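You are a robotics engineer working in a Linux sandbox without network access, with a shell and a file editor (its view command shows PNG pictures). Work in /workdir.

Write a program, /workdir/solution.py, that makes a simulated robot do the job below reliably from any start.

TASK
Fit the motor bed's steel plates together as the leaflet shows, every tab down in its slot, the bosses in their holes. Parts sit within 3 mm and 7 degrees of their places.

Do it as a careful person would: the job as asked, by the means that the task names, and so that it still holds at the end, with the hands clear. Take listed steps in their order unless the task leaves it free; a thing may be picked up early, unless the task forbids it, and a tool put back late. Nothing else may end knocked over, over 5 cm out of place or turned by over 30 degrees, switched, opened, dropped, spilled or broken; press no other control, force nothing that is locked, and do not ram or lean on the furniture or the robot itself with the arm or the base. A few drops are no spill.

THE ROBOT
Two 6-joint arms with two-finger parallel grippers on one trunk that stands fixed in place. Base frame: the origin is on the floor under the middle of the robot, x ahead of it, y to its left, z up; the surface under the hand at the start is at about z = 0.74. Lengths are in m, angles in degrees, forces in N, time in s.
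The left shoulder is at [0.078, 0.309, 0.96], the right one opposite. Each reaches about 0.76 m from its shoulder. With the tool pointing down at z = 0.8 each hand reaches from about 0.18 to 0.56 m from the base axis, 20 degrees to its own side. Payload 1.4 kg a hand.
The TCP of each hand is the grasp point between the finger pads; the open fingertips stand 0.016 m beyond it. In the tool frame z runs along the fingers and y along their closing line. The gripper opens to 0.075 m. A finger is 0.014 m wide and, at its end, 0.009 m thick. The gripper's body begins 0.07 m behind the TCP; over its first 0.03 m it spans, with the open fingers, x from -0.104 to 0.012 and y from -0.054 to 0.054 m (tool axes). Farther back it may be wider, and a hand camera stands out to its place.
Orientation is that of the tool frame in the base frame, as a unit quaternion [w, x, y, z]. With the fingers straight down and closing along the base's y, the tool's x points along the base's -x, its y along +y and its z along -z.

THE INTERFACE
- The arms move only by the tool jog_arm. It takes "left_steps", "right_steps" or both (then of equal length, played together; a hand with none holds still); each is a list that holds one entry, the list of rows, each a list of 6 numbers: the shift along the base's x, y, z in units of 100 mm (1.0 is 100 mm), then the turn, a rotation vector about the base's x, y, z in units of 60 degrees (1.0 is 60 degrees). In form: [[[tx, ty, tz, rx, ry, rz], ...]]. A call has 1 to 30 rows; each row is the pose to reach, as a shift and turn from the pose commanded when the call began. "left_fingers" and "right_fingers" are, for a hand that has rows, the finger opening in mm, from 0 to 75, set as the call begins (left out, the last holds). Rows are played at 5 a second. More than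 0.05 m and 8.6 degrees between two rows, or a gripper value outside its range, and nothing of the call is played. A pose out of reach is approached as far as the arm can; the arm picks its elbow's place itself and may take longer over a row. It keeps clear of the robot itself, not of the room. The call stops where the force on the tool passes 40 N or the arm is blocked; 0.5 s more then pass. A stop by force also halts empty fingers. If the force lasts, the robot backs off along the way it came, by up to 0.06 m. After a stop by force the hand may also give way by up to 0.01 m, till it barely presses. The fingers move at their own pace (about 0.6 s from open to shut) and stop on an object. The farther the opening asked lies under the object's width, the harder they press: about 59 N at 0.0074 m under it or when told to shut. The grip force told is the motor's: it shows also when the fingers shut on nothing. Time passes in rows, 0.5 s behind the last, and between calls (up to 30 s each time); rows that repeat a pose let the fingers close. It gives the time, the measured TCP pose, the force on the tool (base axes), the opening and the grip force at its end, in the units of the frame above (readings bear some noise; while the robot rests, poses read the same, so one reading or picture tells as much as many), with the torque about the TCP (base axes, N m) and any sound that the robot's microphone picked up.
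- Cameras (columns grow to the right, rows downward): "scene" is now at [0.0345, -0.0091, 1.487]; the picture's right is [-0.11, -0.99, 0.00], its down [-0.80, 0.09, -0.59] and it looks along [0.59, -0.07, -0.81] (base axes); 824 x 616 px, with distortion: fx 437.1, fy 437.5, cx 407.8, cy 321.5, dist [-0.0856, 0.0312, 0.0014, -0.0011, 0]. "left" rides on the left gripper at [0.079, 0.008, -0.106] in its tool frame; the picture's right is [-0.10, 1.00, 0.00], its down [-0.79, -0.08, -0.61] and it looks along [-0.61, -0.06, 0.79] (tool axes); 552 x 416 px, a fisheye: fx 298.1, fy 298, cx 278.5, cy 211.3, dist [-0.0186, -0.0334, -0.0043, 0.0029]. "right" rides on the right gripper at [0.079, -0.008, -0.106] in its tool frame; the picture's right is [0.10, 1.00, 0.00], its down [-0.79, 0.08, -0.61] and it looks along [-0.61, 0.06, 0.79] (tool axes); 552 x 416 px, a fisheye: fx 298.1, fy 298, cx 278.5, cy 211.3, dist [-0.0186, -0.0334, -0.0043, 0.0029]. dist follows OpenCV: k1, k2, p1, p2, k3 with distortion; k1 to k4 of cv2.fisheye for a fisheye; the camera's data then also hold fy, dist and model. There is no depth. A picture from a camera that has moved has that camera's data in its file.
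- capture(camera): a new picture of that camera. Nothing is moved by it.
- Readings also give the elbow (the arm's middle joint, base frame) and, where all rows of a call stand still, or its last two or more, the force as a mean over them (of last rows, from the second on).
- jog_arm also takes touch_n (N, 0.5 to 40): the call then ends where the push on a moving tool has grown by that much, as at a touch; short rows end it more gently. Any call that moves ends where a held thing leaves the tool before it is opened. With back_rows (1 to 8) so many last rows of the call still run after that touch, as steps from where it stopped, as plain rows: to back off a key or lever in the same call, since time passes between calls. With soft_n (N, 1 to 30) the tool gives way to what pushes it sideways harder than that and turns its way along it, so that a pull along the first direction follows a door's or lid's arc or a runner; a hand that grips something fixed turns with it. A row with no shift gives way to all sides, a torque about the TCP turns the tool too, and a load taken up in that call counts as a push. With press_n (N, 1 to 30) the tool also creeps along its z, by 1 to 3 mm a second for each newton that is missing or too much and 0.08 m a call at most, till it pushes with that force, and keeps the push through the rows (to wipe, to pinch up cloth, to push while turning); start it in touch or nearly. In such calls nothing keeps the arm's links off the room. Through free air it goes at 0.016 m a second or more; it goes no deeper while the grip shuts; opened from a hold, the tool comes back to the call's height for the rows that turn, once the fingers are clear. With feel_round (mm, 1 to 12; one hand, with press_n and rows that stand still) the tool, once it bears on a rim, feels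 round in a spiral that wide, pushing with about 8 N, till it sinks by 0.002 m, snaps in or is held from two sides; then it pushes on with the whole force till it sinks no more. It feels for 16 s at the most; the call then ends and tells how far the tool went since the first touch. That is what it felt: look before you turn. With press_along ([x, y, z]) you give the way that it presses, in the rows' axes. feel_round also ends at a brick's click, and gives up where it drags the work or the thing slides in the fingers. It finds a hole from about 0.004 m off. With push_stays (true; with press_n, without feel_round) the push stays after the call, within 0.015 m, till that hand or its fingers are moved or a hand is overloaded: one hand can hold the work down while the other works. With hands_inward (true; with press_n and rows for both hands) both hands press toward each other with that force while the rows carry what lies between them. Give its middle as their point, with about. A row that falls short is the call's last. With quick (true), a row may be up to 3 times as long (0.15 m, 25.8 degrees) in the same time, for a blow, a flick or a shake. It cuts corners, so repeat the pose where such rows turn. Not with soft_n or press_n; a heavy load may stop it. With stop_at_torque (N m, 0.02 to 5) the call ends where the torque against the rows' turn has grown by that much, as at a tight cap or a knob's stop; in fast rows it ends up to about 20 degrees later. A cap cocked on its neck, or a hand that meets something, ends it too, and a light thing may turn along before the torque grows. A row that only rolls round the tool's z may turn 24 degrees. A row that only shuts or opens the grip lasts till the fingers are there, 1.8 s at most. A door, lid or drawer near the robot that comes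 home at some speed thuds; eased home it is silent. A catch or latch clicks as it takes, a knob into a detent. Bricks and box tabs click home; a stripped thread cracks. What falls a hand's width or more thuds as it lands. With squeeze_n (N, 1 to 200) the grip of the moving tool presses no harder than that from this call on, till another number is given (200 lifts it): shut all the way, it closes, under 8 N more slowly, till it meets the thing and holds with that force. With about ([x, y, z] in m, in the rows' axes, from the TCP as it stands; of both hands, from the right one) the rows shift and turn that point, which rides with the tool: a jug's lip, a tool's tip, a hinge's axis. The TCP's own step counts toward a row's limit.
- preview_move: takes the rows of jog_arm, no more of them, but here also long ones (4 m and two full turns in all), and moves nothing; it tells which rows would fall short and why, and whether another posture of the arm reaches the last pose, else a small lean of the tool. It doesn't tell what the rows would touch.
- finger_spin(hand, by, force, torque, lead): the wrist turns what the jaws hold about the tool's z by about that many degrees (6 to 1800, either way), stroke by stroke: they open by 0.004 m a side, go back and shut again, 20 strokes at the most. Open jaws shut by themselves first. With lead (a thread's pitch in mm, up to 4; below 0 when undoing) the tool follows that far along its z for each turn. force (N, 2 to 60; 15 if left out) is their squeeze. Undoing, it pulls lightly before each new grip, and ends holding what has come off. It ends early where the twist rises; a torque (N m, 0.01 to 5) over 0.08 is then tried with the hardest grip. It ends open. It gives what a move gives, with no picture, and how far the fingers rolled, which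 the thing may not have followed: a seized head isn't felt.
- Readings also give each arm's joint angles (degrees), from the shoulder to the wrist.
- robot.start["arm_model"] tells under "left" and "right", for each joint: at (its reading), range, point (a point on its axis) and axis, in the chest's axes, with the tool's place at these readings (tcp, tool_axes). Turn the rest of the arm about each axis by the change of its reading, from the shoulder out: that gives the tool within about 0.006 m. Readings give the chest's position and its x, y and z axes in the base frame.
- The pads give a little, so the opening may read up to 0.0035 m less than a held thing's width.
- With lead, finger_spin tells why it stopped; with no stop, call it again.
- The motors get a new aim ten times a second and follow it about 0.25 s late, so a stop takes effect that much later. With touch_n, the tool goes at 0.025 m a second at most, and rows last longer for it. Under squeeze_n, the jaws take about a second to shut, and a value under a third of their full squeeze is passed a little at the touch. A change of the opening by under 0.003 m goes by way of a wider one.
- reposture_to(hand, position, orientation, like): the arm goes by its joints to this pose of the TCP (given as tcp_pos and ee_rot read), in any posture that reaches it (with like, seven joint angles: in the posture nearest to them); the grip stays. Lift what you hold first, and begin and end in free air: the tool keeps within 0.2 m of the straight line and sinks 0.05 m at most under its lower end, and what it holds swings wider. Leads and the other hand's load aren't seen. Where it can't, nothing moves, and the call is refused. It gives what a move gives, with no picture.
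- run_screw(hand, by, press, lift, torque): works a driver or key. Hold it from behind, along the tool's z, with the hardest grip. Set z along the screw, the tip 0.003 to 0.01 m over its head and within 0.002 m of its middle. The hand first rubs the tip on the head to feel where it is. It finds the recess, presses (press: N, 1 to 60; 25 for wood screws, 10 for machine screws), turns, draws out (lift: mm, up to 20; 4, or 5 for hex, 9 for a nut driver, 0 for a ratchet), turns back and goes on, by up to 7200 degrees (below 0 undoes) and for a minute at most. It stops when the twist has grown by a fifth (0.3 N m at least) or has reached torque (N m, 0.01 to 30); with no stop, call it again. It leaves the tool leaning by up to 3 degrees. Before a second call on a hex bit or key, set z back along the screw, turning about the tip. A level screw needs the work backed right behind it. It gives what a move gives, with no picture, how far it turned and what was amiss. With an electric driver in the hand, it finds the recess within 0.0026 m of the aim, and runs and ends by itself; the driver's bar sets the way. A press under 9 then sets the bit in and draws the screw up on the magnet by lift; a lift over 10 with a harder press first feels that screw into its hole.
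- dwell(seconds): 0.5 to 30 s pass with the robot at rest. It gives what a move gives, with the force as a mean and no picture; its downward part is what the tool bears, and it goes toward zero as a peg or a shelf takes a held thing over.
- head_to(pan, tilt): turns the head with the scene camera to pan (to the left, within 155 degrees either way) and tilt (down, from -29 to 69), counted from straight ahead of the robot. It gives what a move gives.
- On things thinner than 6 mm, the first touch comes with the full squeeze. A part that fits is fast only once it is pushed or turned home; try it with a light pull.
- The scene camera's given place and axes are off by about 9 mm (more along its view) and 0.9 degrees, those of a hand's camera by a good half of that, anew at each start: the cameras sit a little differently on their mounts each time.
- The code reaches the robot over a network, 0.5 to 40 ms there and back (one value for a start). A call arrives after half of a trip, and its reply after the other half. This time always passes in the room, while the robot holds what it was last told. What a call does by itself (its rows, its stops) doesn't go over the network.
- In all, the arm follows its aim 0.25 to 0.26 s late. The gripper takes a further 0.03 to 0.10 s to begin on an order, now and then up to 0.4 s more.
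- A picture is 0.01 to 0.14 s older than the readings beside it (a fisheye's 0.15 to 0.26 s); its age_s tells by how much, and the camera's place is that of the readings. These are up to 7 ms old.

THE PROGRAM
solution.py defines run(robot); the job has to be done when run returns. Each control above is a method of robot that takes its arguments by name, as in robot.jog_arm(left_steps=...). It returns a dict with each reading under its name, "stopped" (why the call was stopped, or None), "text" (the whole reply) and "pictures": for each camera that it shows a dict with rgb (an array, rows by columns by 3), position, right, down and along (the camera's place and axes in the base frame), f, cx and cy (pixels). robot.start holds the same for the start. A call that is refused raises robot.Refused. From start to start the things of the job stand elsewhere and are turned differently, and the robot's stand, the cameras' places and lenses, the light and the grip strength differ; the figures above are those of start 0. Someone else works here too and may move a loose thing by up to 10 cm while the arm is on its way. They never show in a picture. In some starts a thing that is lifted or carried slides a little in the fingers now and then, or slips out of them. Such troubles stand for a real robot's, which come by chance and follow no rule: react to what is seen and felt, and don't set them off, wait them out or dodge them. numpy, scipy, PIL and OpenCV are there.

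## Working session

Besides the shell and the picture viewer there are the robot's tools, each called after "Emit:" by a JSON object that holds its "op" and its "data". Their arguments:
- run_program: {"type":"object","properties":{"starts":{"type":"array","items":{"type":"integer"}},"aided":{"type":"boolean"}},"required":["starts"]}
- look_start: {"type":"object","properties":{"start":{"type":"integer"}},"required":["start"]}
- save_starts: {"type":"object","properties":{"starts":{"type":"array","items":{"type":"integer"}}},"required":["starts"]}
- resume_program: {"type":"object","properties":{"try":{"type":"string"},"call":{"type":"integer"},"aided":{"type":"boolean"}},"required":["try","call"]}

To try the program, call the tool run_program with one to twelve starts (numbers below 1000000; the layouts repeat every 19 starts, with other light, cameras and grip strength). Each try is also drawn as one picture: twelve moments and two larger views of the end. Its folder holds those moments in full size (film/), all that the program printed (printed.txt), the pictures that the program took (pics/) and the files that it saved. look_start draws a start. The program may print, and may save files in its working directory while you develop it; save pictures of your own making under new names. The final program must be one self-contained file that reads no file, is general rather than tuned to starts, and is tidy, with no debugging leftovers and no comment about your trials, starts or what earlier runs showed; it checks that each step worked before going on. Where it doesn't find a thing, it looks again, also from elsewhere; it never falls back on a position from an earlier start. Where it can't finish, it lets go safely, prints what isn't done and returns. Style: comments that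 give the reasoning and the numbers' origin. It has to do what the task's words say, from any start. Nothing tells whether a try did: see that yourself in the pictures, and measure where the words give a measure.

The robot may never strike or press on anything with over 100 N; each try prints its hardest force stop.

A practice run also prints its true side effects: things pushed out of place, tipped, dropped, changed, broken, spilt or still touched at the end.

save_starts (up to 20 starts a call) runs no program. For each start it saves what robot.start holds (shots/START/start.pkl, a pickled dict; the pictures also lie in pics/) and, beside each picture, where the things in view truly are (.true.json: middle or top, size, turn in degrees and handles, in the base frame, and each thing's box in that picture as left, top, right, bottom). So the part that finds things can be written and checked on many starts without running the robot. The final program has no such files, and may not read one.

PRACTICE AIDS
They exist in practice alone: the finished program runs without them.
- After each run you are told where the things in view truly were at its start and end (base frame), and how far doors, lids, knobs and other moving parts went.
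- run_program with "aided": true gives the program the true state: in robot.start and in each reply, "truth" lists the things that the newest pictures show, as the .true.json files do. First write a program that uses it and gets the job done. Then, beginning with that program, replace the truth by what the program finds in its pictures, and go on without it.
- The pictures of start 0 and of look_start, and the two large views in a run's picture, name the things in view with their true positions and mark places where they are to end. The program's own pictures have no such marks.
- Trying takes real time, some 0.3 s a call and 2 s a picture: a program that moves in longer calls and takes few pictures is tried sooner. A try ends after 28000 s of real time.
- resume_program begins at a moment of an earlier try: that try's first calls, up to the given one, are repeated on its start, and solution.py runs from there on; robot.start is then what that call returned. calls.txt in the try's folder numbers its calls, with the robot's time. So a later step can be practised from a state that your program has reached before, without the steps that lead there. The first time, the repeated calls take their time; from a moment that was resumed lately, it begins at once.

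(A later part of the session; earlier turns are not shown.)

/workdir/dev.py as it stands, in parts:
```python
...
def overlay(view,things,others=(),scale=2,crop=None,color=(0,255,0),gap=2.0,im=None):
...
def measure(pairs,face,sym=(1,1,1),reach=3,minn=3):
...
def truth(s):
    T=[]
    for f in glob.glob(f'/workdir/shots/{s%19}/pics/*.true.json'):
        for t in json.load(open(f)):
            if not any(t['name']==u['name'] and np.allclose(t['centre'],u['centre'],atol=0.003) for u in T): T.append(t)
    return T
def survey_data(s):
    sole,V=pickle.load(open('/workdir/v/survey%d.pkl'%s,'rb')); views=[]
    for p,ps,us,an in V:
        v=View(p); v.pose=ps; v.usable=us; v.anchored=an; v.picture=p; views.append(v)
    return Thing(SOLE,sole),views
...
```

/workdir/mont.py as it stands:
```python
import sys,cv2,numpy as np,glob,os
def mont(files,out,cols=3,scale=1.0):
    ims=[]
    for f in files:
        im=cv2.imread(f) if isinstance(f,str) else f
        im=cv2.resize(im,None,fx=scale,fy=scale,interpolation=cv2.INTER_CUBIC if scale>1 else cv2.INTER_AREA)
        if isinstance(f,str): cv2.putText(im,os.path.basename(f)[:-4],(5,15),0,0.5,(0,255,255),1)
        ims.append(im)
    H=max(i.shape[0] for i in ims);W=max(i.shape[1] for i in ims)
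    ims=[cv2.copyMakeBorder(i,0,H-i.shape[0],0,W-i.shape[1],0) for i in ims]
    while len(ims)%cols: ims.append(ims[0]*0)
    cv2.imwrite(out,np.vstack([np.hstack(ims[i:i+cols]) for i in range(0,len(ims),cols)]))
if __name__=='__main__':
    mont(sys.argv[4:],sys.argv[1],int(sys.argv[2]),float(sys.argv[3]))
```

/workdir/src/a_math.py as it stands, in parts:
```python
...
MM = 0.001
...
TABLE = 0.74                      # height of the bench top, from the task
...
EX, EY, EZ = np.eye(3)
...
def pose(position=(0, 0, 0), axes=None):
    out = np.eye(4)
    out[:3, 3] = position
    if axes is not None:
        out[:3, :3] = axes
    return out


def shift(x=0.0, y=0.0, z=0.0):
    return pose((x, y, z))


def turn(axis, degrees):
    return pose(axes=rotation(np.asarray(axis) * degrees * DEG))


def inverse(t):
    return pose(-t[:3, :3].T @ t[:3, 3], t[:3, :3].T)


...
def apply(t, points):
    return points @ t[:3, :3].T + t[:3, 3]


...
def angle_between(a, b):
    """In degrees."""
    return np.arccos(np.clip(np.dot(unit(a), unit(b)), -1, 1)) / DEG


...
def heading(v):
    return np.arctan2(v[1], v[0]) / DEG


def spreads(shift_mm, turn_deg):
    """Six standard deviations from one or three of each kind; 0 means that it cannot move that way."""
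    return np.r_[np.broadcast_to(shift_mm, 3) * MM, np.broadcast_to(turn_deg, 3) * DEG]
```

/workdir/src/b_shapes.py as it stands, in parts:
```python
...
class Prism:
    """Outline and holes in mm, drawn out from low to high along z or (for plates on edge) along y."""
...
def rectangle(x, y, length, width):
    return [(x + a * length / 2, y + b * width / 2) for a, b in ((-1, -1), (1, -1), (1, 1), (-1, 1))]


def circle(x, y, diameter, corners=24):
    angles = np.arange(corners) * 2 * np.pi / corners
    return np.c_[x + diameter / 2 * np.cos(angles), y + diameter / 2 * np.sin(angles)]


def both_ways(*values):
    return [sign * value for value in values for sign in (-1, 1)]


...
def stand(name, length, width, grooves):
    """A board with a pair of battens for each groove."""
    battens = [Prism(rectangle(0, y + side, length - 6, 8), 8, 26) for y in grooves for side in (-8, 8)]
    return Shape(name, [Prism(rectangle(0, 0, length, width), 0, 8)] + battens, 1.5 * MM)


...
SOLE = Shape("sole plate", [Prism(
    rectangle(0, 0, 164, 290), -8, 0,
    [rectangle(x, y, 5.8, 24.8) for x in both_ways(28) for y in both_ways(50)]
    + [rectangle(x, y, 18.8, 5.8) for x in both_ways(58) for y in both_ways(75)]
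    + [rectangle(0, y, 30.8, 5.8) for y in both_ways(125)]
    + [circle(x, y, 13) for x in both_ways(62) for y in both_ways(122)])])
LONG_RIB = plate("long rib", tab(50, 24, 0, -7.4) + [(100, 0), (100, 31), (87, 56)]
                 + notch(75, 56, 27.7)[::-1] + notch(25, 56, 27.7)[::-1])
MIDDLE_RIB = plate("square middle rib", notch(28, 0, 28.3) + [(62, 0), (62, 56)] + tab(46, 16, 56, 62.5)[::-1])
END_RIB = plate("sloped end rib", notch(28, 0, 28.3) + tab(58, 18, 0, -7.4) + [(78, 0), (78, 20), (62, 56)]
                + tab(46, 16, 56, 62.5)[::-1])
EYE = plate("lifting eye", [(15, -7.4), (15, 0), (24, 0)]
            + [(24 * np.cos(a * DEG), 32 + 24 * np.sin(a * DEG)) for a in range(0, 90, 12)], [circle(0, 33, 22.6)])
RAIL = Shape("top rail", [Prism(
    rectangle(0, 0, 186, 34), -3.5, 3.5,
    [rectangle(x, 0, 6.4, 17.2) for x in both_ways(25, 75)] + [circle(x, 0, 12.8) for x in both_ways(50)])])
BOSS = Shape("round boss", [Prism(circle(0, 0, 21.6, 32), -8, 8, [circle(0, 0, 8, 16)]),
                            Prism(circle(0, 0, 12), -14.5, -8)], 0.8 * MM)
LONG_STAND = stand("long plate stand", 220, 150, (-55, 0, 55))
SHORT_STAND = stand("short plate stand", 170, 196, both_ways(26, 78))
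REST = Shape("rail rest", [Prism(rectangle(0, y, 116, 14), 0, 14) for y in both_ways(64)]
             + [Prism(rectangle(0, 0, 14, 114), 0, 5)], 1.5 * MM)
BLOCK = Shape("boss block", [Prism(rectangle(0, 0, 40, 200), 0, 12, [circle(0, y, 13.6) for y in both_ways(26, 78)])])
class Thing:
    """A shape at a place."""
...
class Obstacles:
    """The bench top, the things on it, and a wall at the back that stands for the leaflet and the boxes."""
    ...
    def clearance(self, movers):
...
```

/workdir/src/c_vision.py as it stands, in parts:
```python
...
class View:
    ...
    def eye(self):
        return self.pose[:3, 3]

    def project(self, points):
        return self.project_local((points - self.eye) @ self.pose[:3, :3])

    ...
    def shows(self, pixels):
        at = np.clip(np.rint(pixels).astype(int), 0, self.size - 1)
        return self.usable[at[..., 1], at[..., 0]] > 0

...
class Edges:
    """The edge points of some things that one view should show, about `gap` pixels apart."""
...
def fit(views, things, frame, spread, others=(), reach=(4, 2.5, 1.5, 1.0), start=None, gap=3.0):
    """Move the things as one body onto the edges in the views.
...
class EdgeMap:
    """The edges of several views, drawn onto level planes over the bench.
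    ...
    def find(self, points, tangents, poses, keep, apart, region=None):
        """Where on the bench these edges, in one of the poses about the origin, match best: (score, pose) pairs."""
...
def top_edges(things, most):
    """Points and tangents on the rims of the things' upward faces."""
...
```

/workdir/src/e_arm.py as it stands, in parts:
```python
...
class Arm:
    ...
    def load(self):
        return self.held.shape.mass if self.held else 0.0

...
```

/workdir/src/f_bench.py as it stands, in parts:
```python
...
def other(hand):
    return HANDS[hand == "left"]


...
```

```bash
cd /workdir && head -c 900 shots/0/pics/000_scene.true.json; ls shots/0/pics
```

```text
{"time_s": 0.0, "things": [{"name": "square middle rib", "centre": [0.537, 0.297, 0.779], "size": [0.124, 0.005, 0.062], "yaw": -3.0, "tilt": 0, "foot_top_z": [0.748, 0.81], "box": [219, 303, 239, 369]}, {"name": "long rib", "centre": [0.445, -0.342, 0.78], "size": [0.2, 0.005, 0.063], "yaw": -11.0, "tilt": 0, "foot_top_z": [0.748, 0.811], "box": [554, 329, 572, 395]}, {"name": "sloped end rib", "centre": [0.54, 0.349, 0.783], "size": [0.156, 0.005, 0.07], "yaw": -3.0, "tilt": 0, "foot_top_z": [0.748, 0.818], "box": [189, 302, 216, 377]}, {"name": "lifting eye", "centre": [0.407, -0.278, 0.78], "size": [0.048, 0.005, 0.063], "yaw": -11.0, "tilt": 0, "foot_top_z": [0.748, 0.811], "box": [529, 347, 540, 380]}, {"name": "top rail", "centre": [0.443, 0.068, 0.751], "size": [0.186, 0.034, 0.007], "yaw": -2.0, "tilt": 0, "foot_top_z": [0.748, 0.755], "box": [340, 331, 359, 419]}, {"name": "squ000_left.json
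000_left.png
000_left.true.json
000_right.json
000_right.png
000_right.true.json
000_scene.json
000_scene.png
000_scene.true.json
```

```bash
cd /workdir && sed -i 's/for t in json.load(open(f)):/for t in json.load(open(f))["things"]:/' dev.py && python3 - <<'EOF'
exec(open('/workdir/dev.py').read())
print(sorted({t['name'] for s in range(19) for t in truth(s)}))
for s in range(19):
    T=truth(s); c=np.array([t for t in T if t['name']=='sole plate'][0]['centre'])
    print(s,c[:2],[(t['name'][:5],*((np.array(t['centre'])-c)*1000)[:2].round().astype(int).tolist(),int(t['yaw'])) for t in sorted(T,key=lambda t:t['name']) if t['name'] in('rail rest','boss block','long plate stand','short plate stand') or 'leaflet' in t['name']],[(t['tilt'],t['foot_top_z']) for t in T if t['name']=='top rail' and t['tilt']>0])
for n in ('rail rest','boss block','long plate stand','short plate stand'): print([t for t in truth(0) if t['name']==n][0])
EOF
```

```text
['lifting eye', 'long plate stand', 'long rib', 'round boss', 'short plate stand', 'sloped end rib', 'sole plate', 'square middle rib', 'top rail']
0 [ 0.42 -0.04] [('long ', 20, -307, -101)] []
1 [ 0.42 -0.04] [('long ', 44, -276, -91)] []
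2 [0.42 0.07] [('long ', 21, -336, -83)] [(17, [0.746, 0.766])]
3 [0.33 0.01] [('long ', 17, -306, -87)] [(36, [0.74, 0.766])]
4 [0.42 0.01] [('long ', 10, -257, -95)] [(1, [0.745, 0.756])]
5 [0.47 0.01] [('short', 15, 281, -94)] [(7, [0.74, 0.77])]Traceback (most recent call last):
  File "<stdin>", line 4, in <module>
IndexError: list index out of range
```

```bash
cd /workdir && cat > src/g_survey.py <<'EOF'


# --------------------------------------------------------------------------------------
# Finding the parts.
# --------------------------------------------------------------------------------------

def standing(shape, x, y):
    """A plate in the groove at y of a stand, its lowest point on the 8 mm board."""
    return Thing(shape, shift(x * MM, y * MM, 8 * MM - shape.box[0, 2]))


STANDS = {SHORT_STAND: [standing(END_RIB, 0, y) for y in both_ways(78)] + [standing(MIDDLE_RIB, 0, y) for y in both_ways(26)],
          LONG_STAND: [standing(LONG_RIB, 0, y) for y in (0, -55)] + [standing(EYE, x, 55) for x in both_ways(50)]}
FLAT = spreads((6, 6, 0), (0, 0, 3))


def placed(things, place):
    return [Thing(thing.shape, place @ thing.pose) for thing in things]


def clearest(views, point, count):
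    """The views that show this point largest."""
    seeing = [view for view in views if (point - view.eye) @ view.pose[:3, 2] > 0 and view.shows(view.project(point))]
    return sorted(seeing, key=lambda view: np.linalg.norm(point - view.eye) / view.focal[0])[:count]


def find_fixture(edge_map, things, yaws, known, region=None):
    """The pose at which these things, which stand level on the bench, match best, and the fit there."""
    poses = [shift(z=TABLE) @ turn(EZ, yaw) for yaw in yaws]
    fits = []
    for _, place in edge_map.find(*top_edges(things, 110), poses, 4, 12 * MM, region):
        result = fit(clearest(edge_map.views, place[:3, 3], 5), placed(things, place), place, FLAT, known, gap=4)
        fits.append((result.motion @ place, result))
    return max(fits, key=lambda entry: entry[1].support * min(entry[1].count, 300))
EOF
cat > t13.py <<'EOF'
exec(open('dev.py').read())
for s in map(int,sys.argv[1:]):
    sole,views=survey_data(s); t0=time.time(); em=EdgeMap(views); known=[sole]; x,y=sole.pose[:2,3]; out=[]
    for shape,things,yaws,region in [(SHORT_STAND,STANDS[SHORT_STAND],range(-90,90,3),((.2,y),(.75,.66))),(LONG_STAND,STANDS[LONG_STAND],range(-60,61,3),((.2,-.66),(.75,y))),(REST,[],range(-90,90,3),((x,-.35),(.9,.35))),(BLOCK,[],range(-90,90,3),((x,-.45),(.9,.35)))]:
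        things=[Thing(shape,np.eye(4))]+things
        p,f=find_fixture(em,things,yaws,known,region); known+=placed(things,p)
        out.append('%s %s %.1f %.2f/%d'%(shape.name[:5],((p[:2,3]-sole.pose[:2,3])*1000).round(),heading(p[:3,0])-heading(sole.pose[:3,0]),f.support,f.count))
    print(s,' | '.join(out),'%.0fs'%(time.time()-t0))
    pickle.dump([(t.shape.name,t.pose) for t in known],open('v/known%d.pkl'%s,'wb'))
EOF
(python3 t13.py 0 1 2 3 4 5 6 7 8 9 > v/o1.txt 2>&1 &  python3 t13.py 10 11 12 13 14 15 16 17 18 > v/o2.txt 2>&1; wait); cat v/o1.txt v/o2.txt
```

```text
0 short [111. 307.] -3.2 0.63/2828 | long  [  21. -307.] -11.4 0.66/3671 | rail  [170.  91.] -0.0 0.68/1059 | boss  [ 191. -150.] 0.0 0.86/836 25s
1 short [ 15. 307.] 4.7 0.68/3162 | long  [  41. -276.] -0.7 0.67/3355 | rail  [203. 128.] 7.6 0.64/932 | boss  [ 189. -152.] -0.0 0.89/793 26s
2 short [ 71. 329.] -10.1 0.67/3182 | long  [  28. -335.] 6.8 0.64/2949 | rail  [169.  93.] 0.5 0.56/979 | boss  [ 193. -147.] 0.0 0.86/823 24s
3 short [  2. 284.] -3.3 0.71/3399 | long  [  20. -306.] 3.2 0.73/3456 | rail  [170.  92.] -0.1 0.60/1091 | boss  [ 192. -148.] 0.1 0.91/827 26s
4 short [  3. 320.] 11.8 0.69/3286 | long  [  12. -257.] -4.6 0.68/3359 | rail  [170.  91.] 0.0 0.59/1017 | boss  [ 191. -150.] -0.0 0.90/816 26s
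5 short [ 16. 282.] -4.5 0.64/3332 | long  [  33. -293.] -4.9 0.61/3356 | rail  [171.  90.] 0.2 0.64/1024 | boss  [ 189. -152.] -0.1 0.82/807 25s
6 short [ -3. 293.] 6.1 0.68/3356 | long  [   8. -296.] 1.2 0.65/3524 | rail  [171.  89.] -0.2 0.60/1039 | boss  [ 190. -152.] 0.0 0.88/818 26s
7 short [-30. 279.] 1.1 0.51/3615 | long  [   9. -337.] -1.7 0.63/3298 | rail  [170.  92.] 0.1 0.64/1007 | boss  [ 192. -148.] 0.0 0.88/817 24s
8 short [ 13. 332.] 0.1 0.66/3046 | long  [  23. -291.] 14.1 0.66/3472 | rail  [155.  79.] 0.4 0.49/1141 | boss  [ 191. -149.] -0.0 0.88/826 24s
9 short [ 58. 314.] 23.9 0.58/3309 | long  [  32. -265.] -3.1 0.61/3399 | rail  [169.  93.] -0.0 0.65/1072 | boss  [ 193. -147.] -0.0 0.73/803 22s
10 short [ 20. 340.] -6.7 0.62/3360 | long  [  29. -303.] 8.6 0.65/3514 | rail  [170.  91.] 0.2 0.56/1074 | boss  [ 192. -149.] 0.1 0.86/825 27s
11 short [ 45. 314.] -0.3 0.67/2834 | long  [   4. -323.] -5.5 0.69/3398 | rail  [169.  94.] -0.3 0.66/1083 | boss  [ 193. -147.] 0.0 0.91/825 25s
12 short [ 53. 330.] -29.0 0.70/3001 | long  [   9. -282.] -8.8 0.70/3553 | rail  [197. 100.] 11.1 0.58/979 | boss  [ 191. -149.] -0.0 0.92/815 26s
13 short [ 40. 345.] -3.1 0.63/2696 | long  [  13. -269.] -6.2 0.66/3458 | rail  [170.  91.] -0.0 0.65/1063 | boss  [ 190. -150.] -0.0 0.88/769 24s
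14 short [ 85. 320.] 6.9 0.55/3099 | long  [   8. -312.] 8.0 0.68/3470 | rail  [172.  88.] 0.4 0.57/1071 | boss  [ 189. -152.] -0.0 0.88/807 27s
15 short [ 74. 331.] 8.7 0.57/3367 | long  [   7. -267.] -10.9 0.64/3469 | rail  [172.  88.] 0.1 0.65/1052 | boss  [ 188. -153.] -0.1 0.81/797 29s
16 short [ 20. 323.] 37.1 0.63/3185 | long  [   9. -262.] 2.1 0.65/3479 | rail  [172.  88.] 0.1 0.66/978 | boss  [ 180. -162.] -4.9 0.77/795 24s
17 short [  9. 343.] 23.1 0.61/2875 | long  [  27. -290.] -0.1 0.65/3430 | rail  [170.  91.] -0.0 0.55/983 | boss  [ 191. -149.] -0.0 0.89/814 23s
18 short [ -1. 307.] -16.6 0.54/3222 | long  [  32. -292.] -0.6 0.60/3383 | rail  [187.  91.] 4.8 0.61/1011 | boss  [ 213. -194.] 1.5 0.71/654 21s
```

```bash
cd /workdir && cat >> dev.py <<'EOF'
SH={s.name:s for s in (SOLE,LONG_RIB,MIDDLE_RIB,END_RIB,EYE,RAIL,BOSS,LONG_STAND,SHORT_STAND,REST,BLOCK)}
def known_data(s): return [Thing(SH[n],p) for n,p in pickle.load(open('/workdir/v/known%d.pkl'%s,'rb'))]
def around(v,things,others,scale=3,half=(110,80),at=None):
    c=v.project(np.mean([t.middle for t in things],0) if at is None else at).round().astype(int)
    c=np.clip(c,half,v.size-np.array(half))
    return overlay(v,things,others,scale=scale,crop=(c[0]-half[0],c[1]-half[1],c[0]+half[0],c[1]+half[1]))
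EOF
python3 - <<'EOF'
exec(open('/workdir/dev.py').read())
s=3; sole,views=survey_data(s); K=known_data(s); ims=[]
for sl in (slice(1,6),slice(6,11),slice(11,12)):
    for v in clearest(views,K[sl][0].middle,2): ims.append(around(v,K[sl],K,scale=2,half=(170,130)))
mont(ims,'/workdir/v/a.png',2,1)
EOF
```

```text
(no output)
```

View /workdir/v/a.png

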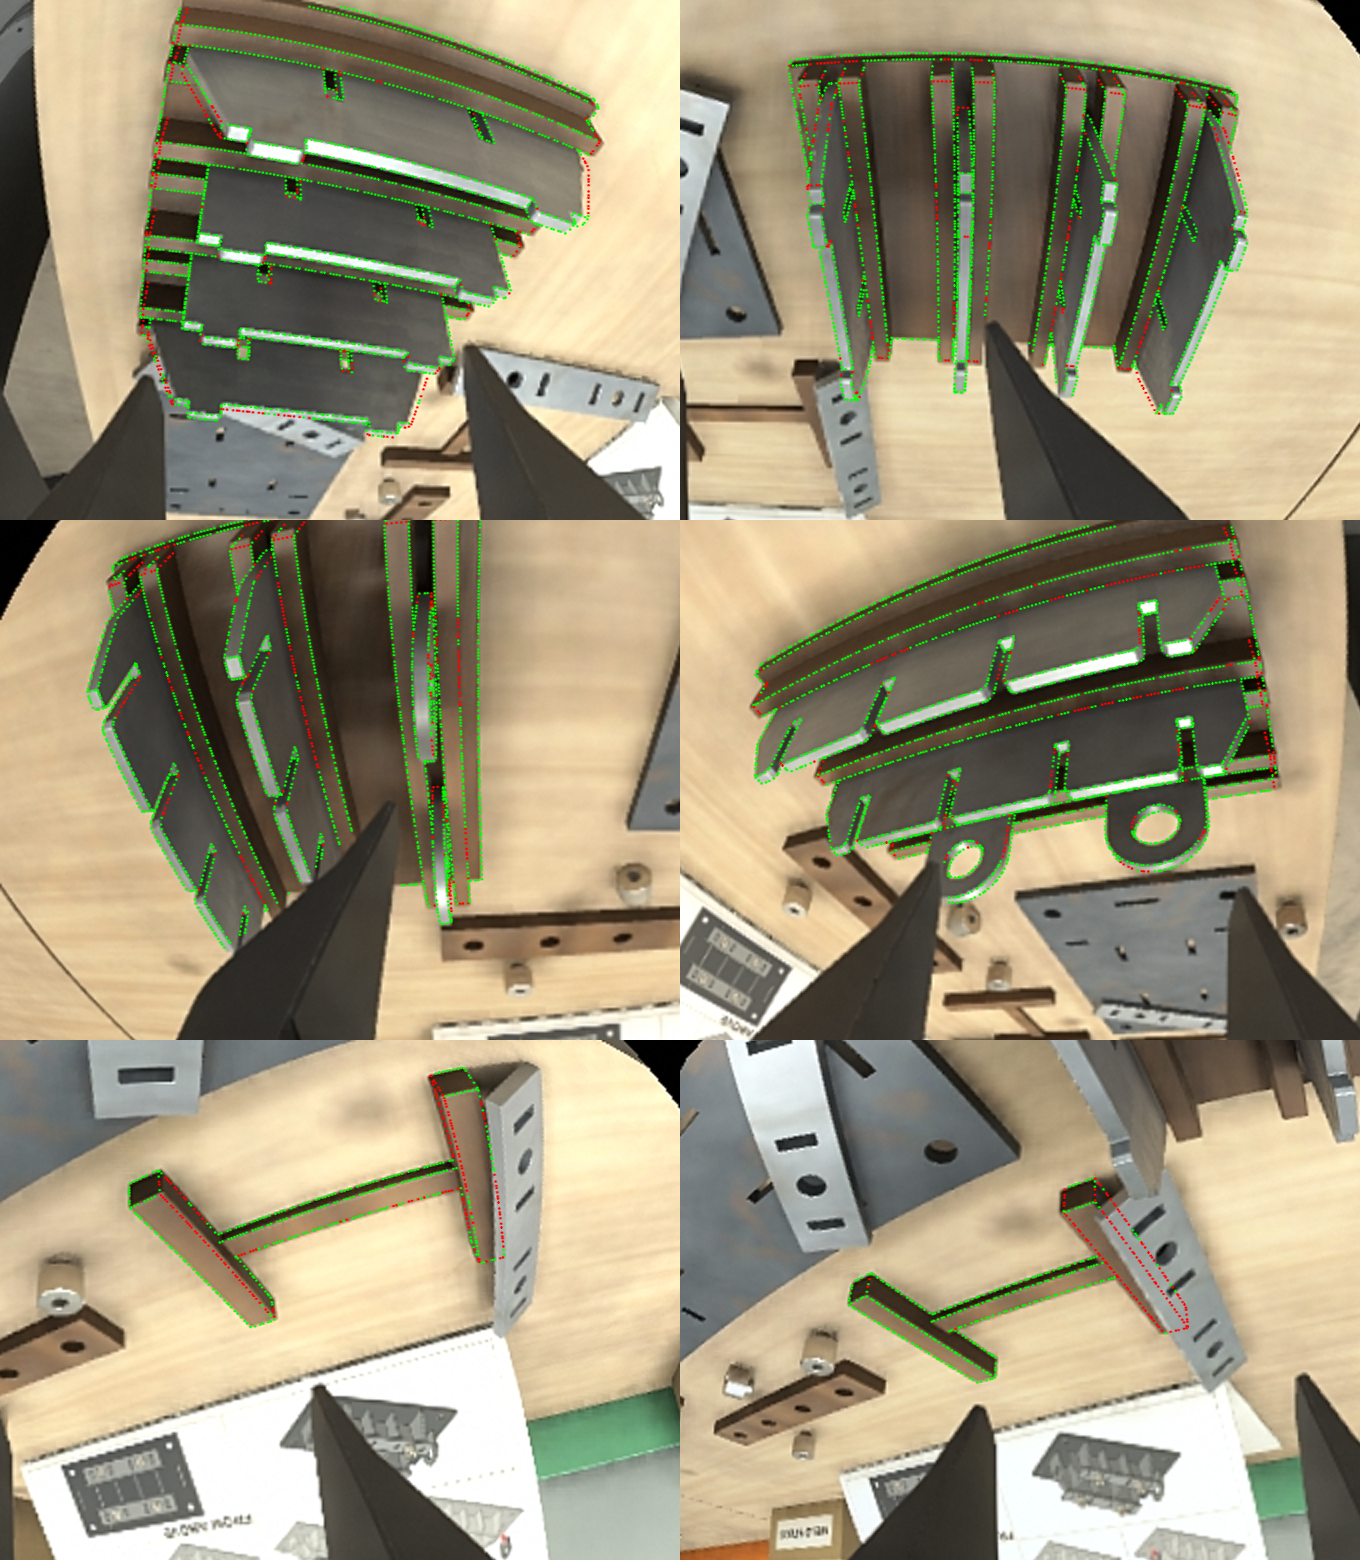

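```bash
cd /workdir && cat > t14.py <<'EOF'
exec(open('dev.py').read())
P={n:[] for n in SH}
for s in (0,1,3,4,6,8,10,12,13,16,17):
    sole,views=survey_data(s); K=known_data(s)
    for t in K[1:]:
        V=clearest(views,t.middle,4)
        if t.shape in (END_RIB,MIDDLE_RIB,LONG_RIB,EYE):
            f=fit(V,[t],t.pose,spreads((3,1.5,1),(5,0.5,1)),K); t.pose=f.motion@t.pose
        P[t.shape.name]+=[(v,t,K) for v in V]
for n in sys.argv[1:]:
    for k in P:
        if k.startswith(n):
            print(k)
            if 'rib' in k: measure(P[k],EY,reach=5,minn=30)
            else: measure(P[k],EZ,reach=4,minn=40); measure(P[k],EX,reach=4,minn=40)
EOF
python3 t14.py sloped rail "long plate" short
```

```text
sloped end rib
   [0.0, 0.0, 56.0] [0.0, 0.0, 1.0] 0.03 2050
   [25.0, 0.0, 15.2] [1.0, 0.0, 0.0] 0.54 558
   [28.0, 0.0, 28.3] [0.0, 0.0, -1.0] -0.50 233
   [31.0, 0.0, 15.2] [-1.0, 0.0, 0.0] 0.38 560
   [38.0, 0.0, 58.8] [-1.0, 0.0, 0.0] 0.05 221
   [38.5, 0.0, 62.0] [-0.7, 0.0, 0.7] -0.24 41
   [46.0, 0.0, 62.5] [0.0, 0.0, 1.0] -0.07 745
   [53.5, 0.0, 62.0] [0.7, 0.0, 0.7] -0.32 36
   [54.0, 0.0, 58.8] [1.0, 0.0, 0.0] 0.01 218
   [58.0, 0.0, 56.0] [0.0, 0.0, 1.0] 0.08 358
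   [70.0, 0.0, 38.0] [0.9, 0.0, 0.4] -1.67 1267
   [78.0, 0.0, 10.0] [1.0, 0.0, 0.0] 0.49 287
rail rest
   [0.0, 57.0, 0.0] [0.0, -1.0, 0.0] 1.52 3592
   [0.0, 71.0, 0.0] [0.0, 1.0, 0.0] 0.09 3433
   [7.0, 0.0, 0.0] [1.0, 0.0, 0.0] 0.72 1078
   [58.0, 64.0, 0.0] [1.0, 0.0, 0.0] 0.83 507
   [0.0, 57.0, 7.0] [0.0, -1.0, 0.0] 1.88 325
   [0.0, 71.0, 7.0] [0.0, 1.0, 0.0] -0.15 218
long plate stand
   [0.0, 4.0, 0.0] [0.0, -1.0, 0.0] 0.35 2523
   [0.0, 12.0, 0.0] [0.0, 1.0, 0.0] 0.43 2709
   [0.0, 43.0, 0.0] [0.0, -1.0, 0.0] 0.31 2978
   [0.0, 51.0, 0.0] [0.0, 1.0, 0.0] 0.46 2796
   [0.0, 59.0, 0.0] [0.0, -1.0, 0.0] 0.31 2559
   [0.0, 67.0, 0.0] [0.0, 1.0, 0.0] 1.00 2815
   [0.0, 75.0, 0.0] [0.0, 1.0, 0.0] 0.42 3292
   [107.0, 8.0, 0.0] [1.0, 0.0, 0.0] 2.84 285
   [107.0, 47.0, 0.0] [1.0, 0.0, 0.0] 2.89 283
   [107.0, 63.0, 0.0] [1.0, 0.0, 0.0] 2.88 307
   [110.0, 0.0, 0.0] [1.0, 0.0, 0.0] 1.47 2442
   [0.0, 4.0, 17.0] [0.0, -1.0, 0.0] 0.47 87
   [0.0, 12.0, 17.0] [0.0, 1.0, 0.0] 0.44 87
   [0.0, 43.0, 17.0] [0.0, -1.0, 0.0] -0.04 74
   [0.0, 51.0, 17.0] [0.0, 1.0, 0.0] 0.10 73
   [0.0, 59.0, 17.0] [0.0, -1.0, 0.0] -0.68 89
short plate stand
   [0.0, 14.0, 0.0] [0.0, -1.0, 0.0] 0.29 2903
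   [0.0, 22.0, 0.0] [0.0, 1.0, 0.0] 0.20 3000
   [0.0, 30.0, 0.0] [0.0, -1.0, 0.0] 0.09 2505
   [0.0, 38.0, 0.0] [0.0, 1.0, 0.0] 0.44 2601
   [0.0, 66.0, 0.0] [0.0, -1.0, 0.0] 0.08 2164
   [0.0, 74.0, 0.0] [0.0, 1.0, 0.0] 0.26 1997
   [0.0, 82.0, 0.0] [0.0, -1.0, 0.0] 0.32 1273
   [0.0, 90.0, 0.0] [0.0, 1.0, 0.0] 0.61 1496
   [0.0, 98.0, 0.0] [0.0, 1.0, 0.0] 0.39 1513
   [82.0, 18.0, 0.0] [1.0, 0.0, 0.0] 2.87 306
   [82.0, 34.0, 0.0] [1.0, 0.0, 0.0] 2.85 316
   [82.0, 70.0, 0.0] [1.0, 0.0, 0.0] 2.98 222
   [82.0, 86.0, 0.0] [1.0, 0.0, 0.0] 2.94 242
   [85.0, 0.0, 0.0] [1.0, 0.0, 0.0] 1.85 2756
   [0.0, 14.0, 17.0] [0.0, -1.0, 0.0] 0.04 84
   [0.0, 22.0, 17.0] [0.0, 1.0, 0.0] 0.05 100
   [0.0, 30.0, 17.0] [0.0, -1.0, 0.0] -0.85 70
   [0.0, 38.0, 17.0] [0.0, 1.0, 0.0] 0.64 91
   [0.0, 66.0, 17.0] [0.0, -1.0, 0.0] -0.50 70
   [0.0, 74.0, 17.0] [0.0, 1.0, 0.0] 0.39 86
   [0.0, 90.0, 17.0] [0.0, 1.0, 0.0] 1.21 94
```

```bash
cd /workdir && python3 - <<'EOF'
s=open('src/b_shapes.py').read()
s=s.replace("rectangle(0, y + side, length - 6, 8)","rectangle(0, y + side, length - 4, 8)").replace('"long plate stand", 220,','"long plate stand", 224,').replace('"short plate stand", 170,','"short plate stand", 174,')
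s=s.replace("[Prism(rectangle(0, y, 116, 14), 0, 14) for y in both_ways(64)]","[Prism(rectangle(0, y, 118, 16), 0, 14) for y in both_ways(63)]").replace("rectangle(0, 0, 14, 114), 0, 5","rectangle(0, 0, 16, 110), 0, 5")
s=s.replace("[(78, 0), (78, 20), (62, 56)]","[(78, 0), (78, 14), (78, 20), (74, 26), (70, 34), (66, 44), (62.5, 52), (62, 56)]")
open('src/b_shapes.py','w').write(s)
EOF
sed -i 's/measure(P\[k\],EX,reach=4,minn=40)/measure(P[k],EX,reach=4,minn=40); measure(P[k],EY,reach=4,minn=100)/' t14.py; python3 t14.py sloped rail | tail -32
```

```text
sloped end rib
   [0.0, 0.0, 56.0] [0.0, 0.0, 1.0] 0.07 2052
   [25.0, 0.0, 15.2] [1.0, 0.0, 0.0] 0.50 543
   [28.0, 0.0, 28.3] [0.0, 0.0, -1.0] -0.46 238
   [31.0, 0.0, 15.2] [-1.0, 0.0, 0.0] 0.39 567
   [38.0, 0.0, 58.8] [-1.0, 0.0, 0.0] -0.07 218
   [38.5, 0.0, 62.0] [-0.7, 0.0, 0.7] -0.39 61
   [46.0, 0.0, 62.5] [0.0, 0.0, 1.0] -0.02 746
   [53.5, 0.0, 62.0] [0.7, 0.0, 0.7] -0.53 62
   [54.0, 0.0, 58.8] [1.0, 0.0, 0.0] -0.01 209
   [58.0, 0.0, 56.0] [0.0, 0.0, 1.0] 0.12 365
   [62.2, 0.0, 54.0] [1.0, 0.0, 0.1] -0.67 154
   [64.2, 0.0, 48.0] [0.9, 0.0, 0.4] 0.71 179
   [64.3, 0.0, 48.0] [0.9, 0.0, 0.4] -1.07 138
   [68.0, 0.0, 39.0] [0.9, 0.0, 0.4] -0.00 362
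   [72.0, 0.0, 30.0] [0.9, 0.0, 0.4] -0.96 269
   [76.0, 0.0, 23.0] [0.8, 0.0, 0.6] -1.63 209
   [78.0, 0.0, 7.0] [1.0, 0.0, 0.0] 2.08 116
   [78.0, 0.0, 17.0] [1.0, 0.0, 0.0] -0.51 190
rail rest
   [0.0, 55.0, 0.0] [0.0, -1.0, 0.0] -0.32 3726
   [0.0, 71.0, 0.0] [0.0, 1.0, 0.0] 0.09 3511
   [8.0, 0.0, 0.0] [1.0, 0.0, 0.0] -0.22 1057
   [59.0, 63.0, 0.0] [1.0, 0.0, 0.0] -0.15 622
   [0.0, 55.0, 7.0] [0.0, -1.0, 0.0] -0.31 328
   [0.0, 71.0, 7.0] [0.0, 1.0, 0.0] -0.84 219
```

```bash
cd /workdir && cat > t15.py <<'EOF'
exec(open('dev.py').read())
ims=[]
for s in (3,12,16,8):
    sole,views=survey_data(s); K=known_data(s)
    best=None
    for t in K[2:4]:
        V=clearest(views,t.middle,4); f=fit(V,[t],t.pose,spreads((3,1.5,1),(5,0.5,1)),K); t.pose=f.motion@t.pose
        for v in V:
            e=apply(inverse(t.pose),v.eye); sc=abs(e[1])/np.linalg.norm(e)**2*len(Edges(v,[t],K))**.5
            if best is None or sc>best[0]: best=(sc,v,t,np.sign(e[1]))
    _,v,t,sg=best; k=8
    X,Z=np.meshgrid(np.arange(-85*k,85*k)/k,np.arange(66*k,-2*k,-1)/k)
    px=v.project(apply(t.pose,np.dstack([X,0*X+2.5*sg,Z])*MM)).astype(np.float32)
    im=cv2.remap(v.rgb[...,::-1].copy(),px,None,cv2.INTER_CUBIC); im=(255*(im/255.)**.6).astype(np.uint8)
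    for x in range(-80,81,10):
        for z in range(0,61,10): cv2.circle(im,((x+85)*k,(66-z)*k),1,(0,255,0),-1)
    ims.append(im)
mont(ims,'v/a.png',1,0.8)
EOF
python3 t15.py
```

```text
(no output)
```

View /workdir/v/a.png

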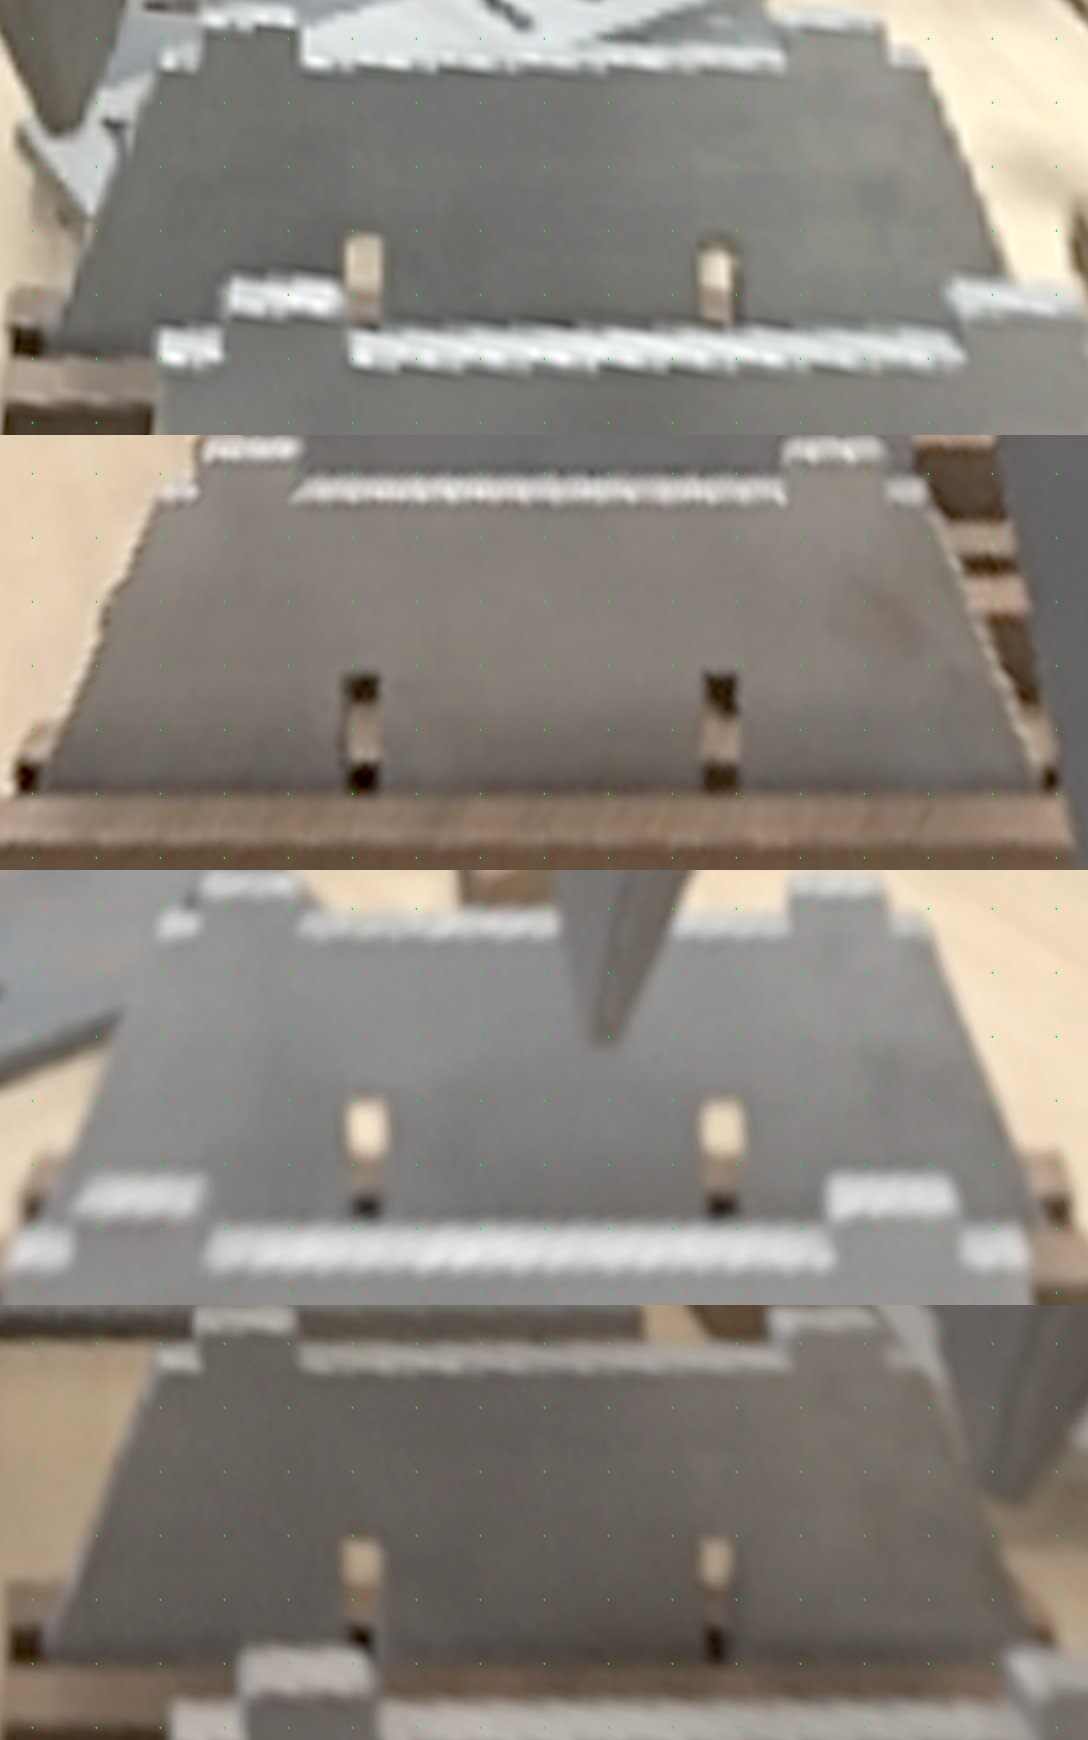

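```bash
cd /workdir && python3 - <<'EOF'
s=open('src/b_shapes.py').read()
s=s.replace("[(78, 0), (78, 14), (78, 20), (74, 26), (70, 34), (66, 44), (62.5, 52), (62, 56)]","[(78, 0), (78, 10), (60, 56)]")
open('src/b_shapes.py','w').write(s)
EOF
python3 t14.py sloped | tail -5
cat >> src/g_survey.py <<'EOF'


def rests_well(thing, obstacles):
    """Whether a thing at this pose neither sinks into another nor floats."""
    return -3 * MM < obstacles.clearance([thing]) < 4 * MM


def find_rails(edge_map, known, count, region):
    """Rails lie flat on the bench or on the sole plate, or askew on the rest, the block or each other."""
    top = top_edges([Thing(RAIL, np.eye(4))], 70)
    obstacles, guesses, found = Obstacles(known), [], []
    for height in (3.5, 11.5, 16):
        poses = [shift(z=TABLE + height * MM) @ turn(EZ, yaw) for yaw in range(0, 180, 4)]
        guesses += edge_map.find(*top, poses, 5, 15 * MM, region)
    for _ in range(count):
        fits = []
        for _, place in sorted(guesses, key=lambda guess: -guess[0])[:8]:
            fits.append(settle_rail(edge_map.views, place, known + found))
        support, rail = max(fits, key=lambda entry: entry[0])
        found.append(rail)
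        rail.support = support
        guesses = [guess for guess in guesses if not same_rail(guess[1], rail.pose)]
    return found


def same_rail(a, b):
    across = apply(inverse(b), a[:3, 3])
    return abs(a[:3, 0] @ b[:3, 0]) > 0.97 and abs(across[1]) < 25 * MM and abs(across[0]) < 130 * MM


def settle_rail(views, place, known):
    """From a rough pose, try the tilts and the shifts by one slot that such a match leaves open."""
    views = clearest(views, place[:3, 3], 5)
    rail = Thing(RAIL, place)
    result = fit(views, [rail], place, spreads(5, (10, 4, 3)), known, reach=(6, 4, 2.5, 1.5, 1), gap=4)
    return result.support, Thing(RAIL, result.motion @ place)
EOF
cat > t16.py <<'EOF'
exec(open('dev.py').read())
def aligned(s,K):
    T=truth(s); L=[t for t in T if t['name']=='square middle rib']; F=np.array([t.middle for t in K if t.shape is MIDDLE_RIB]); L2=[t for t in T if t['name']=='long rib']; F2=np.array([t.middle for t in K if t.shape is LONG_RIB])
    R=K[0].pose@turn(EZ,0 if K[0].pose[0,0]>0 else 180); X=pose(axes=R[:3,:3])
    X[:3,3]=(F.mean(0)+F2.mean(0))/2-apply(X,(np.mean([t['centre'] for t in L],0)+np.mean([t['centre'] for t in L2],0))/2); X[2,3]=0
    for t in T: t['p']=apply(X,np.array(t['centre']))
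    return T
if __name__=='__main__':
  for s in map(int,sys.argv[1:]):
    sole,views=survey_data(s); t0=time.time(); em=EdgeMap(views); K=known_data(s); T=aligned(s,K); x,y=sole.pose[:2,3]
    R=find_rails(em,K,2,((.16,-.55),(.86,.55))); out=[]
    for r in R:
        t=min([t for t in T if t['name']=='top rail'],key=lambda t:np.linalg.norm(t['p']-r.middle))
        out.append('%s yaw %.1f tilt %.0f/%d sup %.2f'%(((r.middle-t['p'])*1000).round(),(heading(r.pose[:3,0])-heading(sole.pose[:3,0])-t['yaw']+90)%180-90,angle_between(r.pose[:3,2],EZ),t['tilt'],r.support))
    print(s,' | '.join(out),'%.0fs'%(time.time()-t0))
    pickle.dump([(t.shape.name,t.pose) for t in K[:13]+R],open('v/known%db.pkl'%s,'wb'))
EOF
(python3 t16.py 0 1 2 3 4 5 6 7 8 9 > v/o1.txt 2>&1 &  python3 t16.py 10 11 12 13 14 15 16 17 18 > v/o2.txt 2>&1; wait); cat v/o1.txt v/o2.txt
```

```text
   [53.5, 0.0, 62.0] [0.7, 0.0, 0.7] -0.58 43
   [54.0, 0.0, 58.8] [1.0, 0.0, 0.0] -0.04 218
   [57.0, 0.0, 56.0] [0.0, 0.0, 1.0] -0.00 263
   [69.0, 0.0, 33.0] [0.9, 0.0, 0.4] 0.61 1504
   [78.0, 0.0, 5.0] [1.0, 0.0, 0.0] 2.87 34
0 [-0. -0.  0.] yaw -0.2 tilt 0/0 sup 0.83 | [ 1. -0.  1.] yaw 0.1 tilt 0/0 sup 0.81 13s
1 [-0. -1.  0.] yaw 0.3 tilt 0/0 sup 0.79 | [141. -23.  -6.] yaw -76.2 tilt 2/0 sup 0.86 13s
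2 [ 0. -1. -0.] yaw -0.1 tilt 17/17 sup 0.78 | [ 0. -1.  1.] yaw -0.3 tilt 0/0 sup 0.74 12s
3 [ 0. -0.  0.] yaw 0.3 tilt 0/0 sup 0.92 | [ 192. -256.    1.] yaw -56.0 tilt 7/0 sup 0.43 14s
4 [-0. -1.  0.] yaw -0.2 tilt 0/0 sup 0.91 | [-0. -0. -0.] yaw 0.2 tilt 1/1 sup 0.81 14s
5 [0. 0. 0.] yaw 0.3 tilt 1/0 sup 0.83 | [0. 0. 0.] yaw 0.3 tilt 7/7 sup 0.80 15s
6 [-0. -0.  0.] yaw -0.2 tilt 0/0 sup 0.88 | [ -24. -195.  -12.] yaw 59.3 tilt 7/12 sup 0.75 14s
7 [1. 1. 0.] yaw 0.0 tilt 1/0 sup 0.80 | [1. 0. 0.] yaw 0.1 tilt 6/6 sup 0.75 15s
8 [ 1. -0.  0.] yaw -0.1 tilt 1/0 sup 0.82 | [ 0. -0.  0.] yaw 0.3 tilt 0/0 sup 0.81 15s
9 [-0. -1.  0.] yaw 0.4 tilt 2/2 sup 0.78 | [ 1. -1.  1.] yaw 0.3 tilt 0/0 sup 0.74 16s
10 [ 0. -0.  0.] yaw 0.5 tilt 0/0 sup 0.78 | [ 0. -1.  0.] yaw 0.0 tilt 16/15 sup 0.78 13s
11 [-0. -0.  0.] yaw -0.3 tilt 0/0 sup 0.81 | [ -34. -216.   -3.] yaw -30.6 tilt 1/25 sup 0.92 12s
12 [-0. -0.  0.] yaw -0.1 tilt 0/0 sup 0.93 | [1. 0. 0.] yaw 0.1 tilt 0/0 sup 0.85 12s
13 [-0. -1.  0.] yaw 0.6 tilt 0/0 sup 0.90 | [ 224. -196.   -4.] yaw 50.1 tilt 1/0 sup 0.83 14s
14 [-0. -0.  0.] yaw -0.2 tilt 0/0 sup 0.84 | [  69. -214.   -9.] yaw -37.6 tilt 1/3 sup 0.79 13s
15 [-0. -1.  0.] yaw -0.0 tilt 0/0 sup 0.82 | [ 0. -1. -0.] yaw -0.1 tilt 22/22 sup 0.77 13s
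16 [-1. -1.  1.] yaw 0.1 tilt 0/0 sup 0.81 | [ 1. -0.  1.] yaw -0.1 tilt 1/0 sup 0.80 13s
17 [ 0. -1.  0.] yaw 0.2 tilt 1/0 sup 0.83 | [ 0. -1. -0.] yaw -0.3 tilt 18/18 sup 0.80 14s
18 [-0. -0.  1.] yaw -0.2 tilt 0/0 sup 0.77 | [ 1. -0.  0.] yaw -0.0 tilt 6/6 sup 0.70 16s
```

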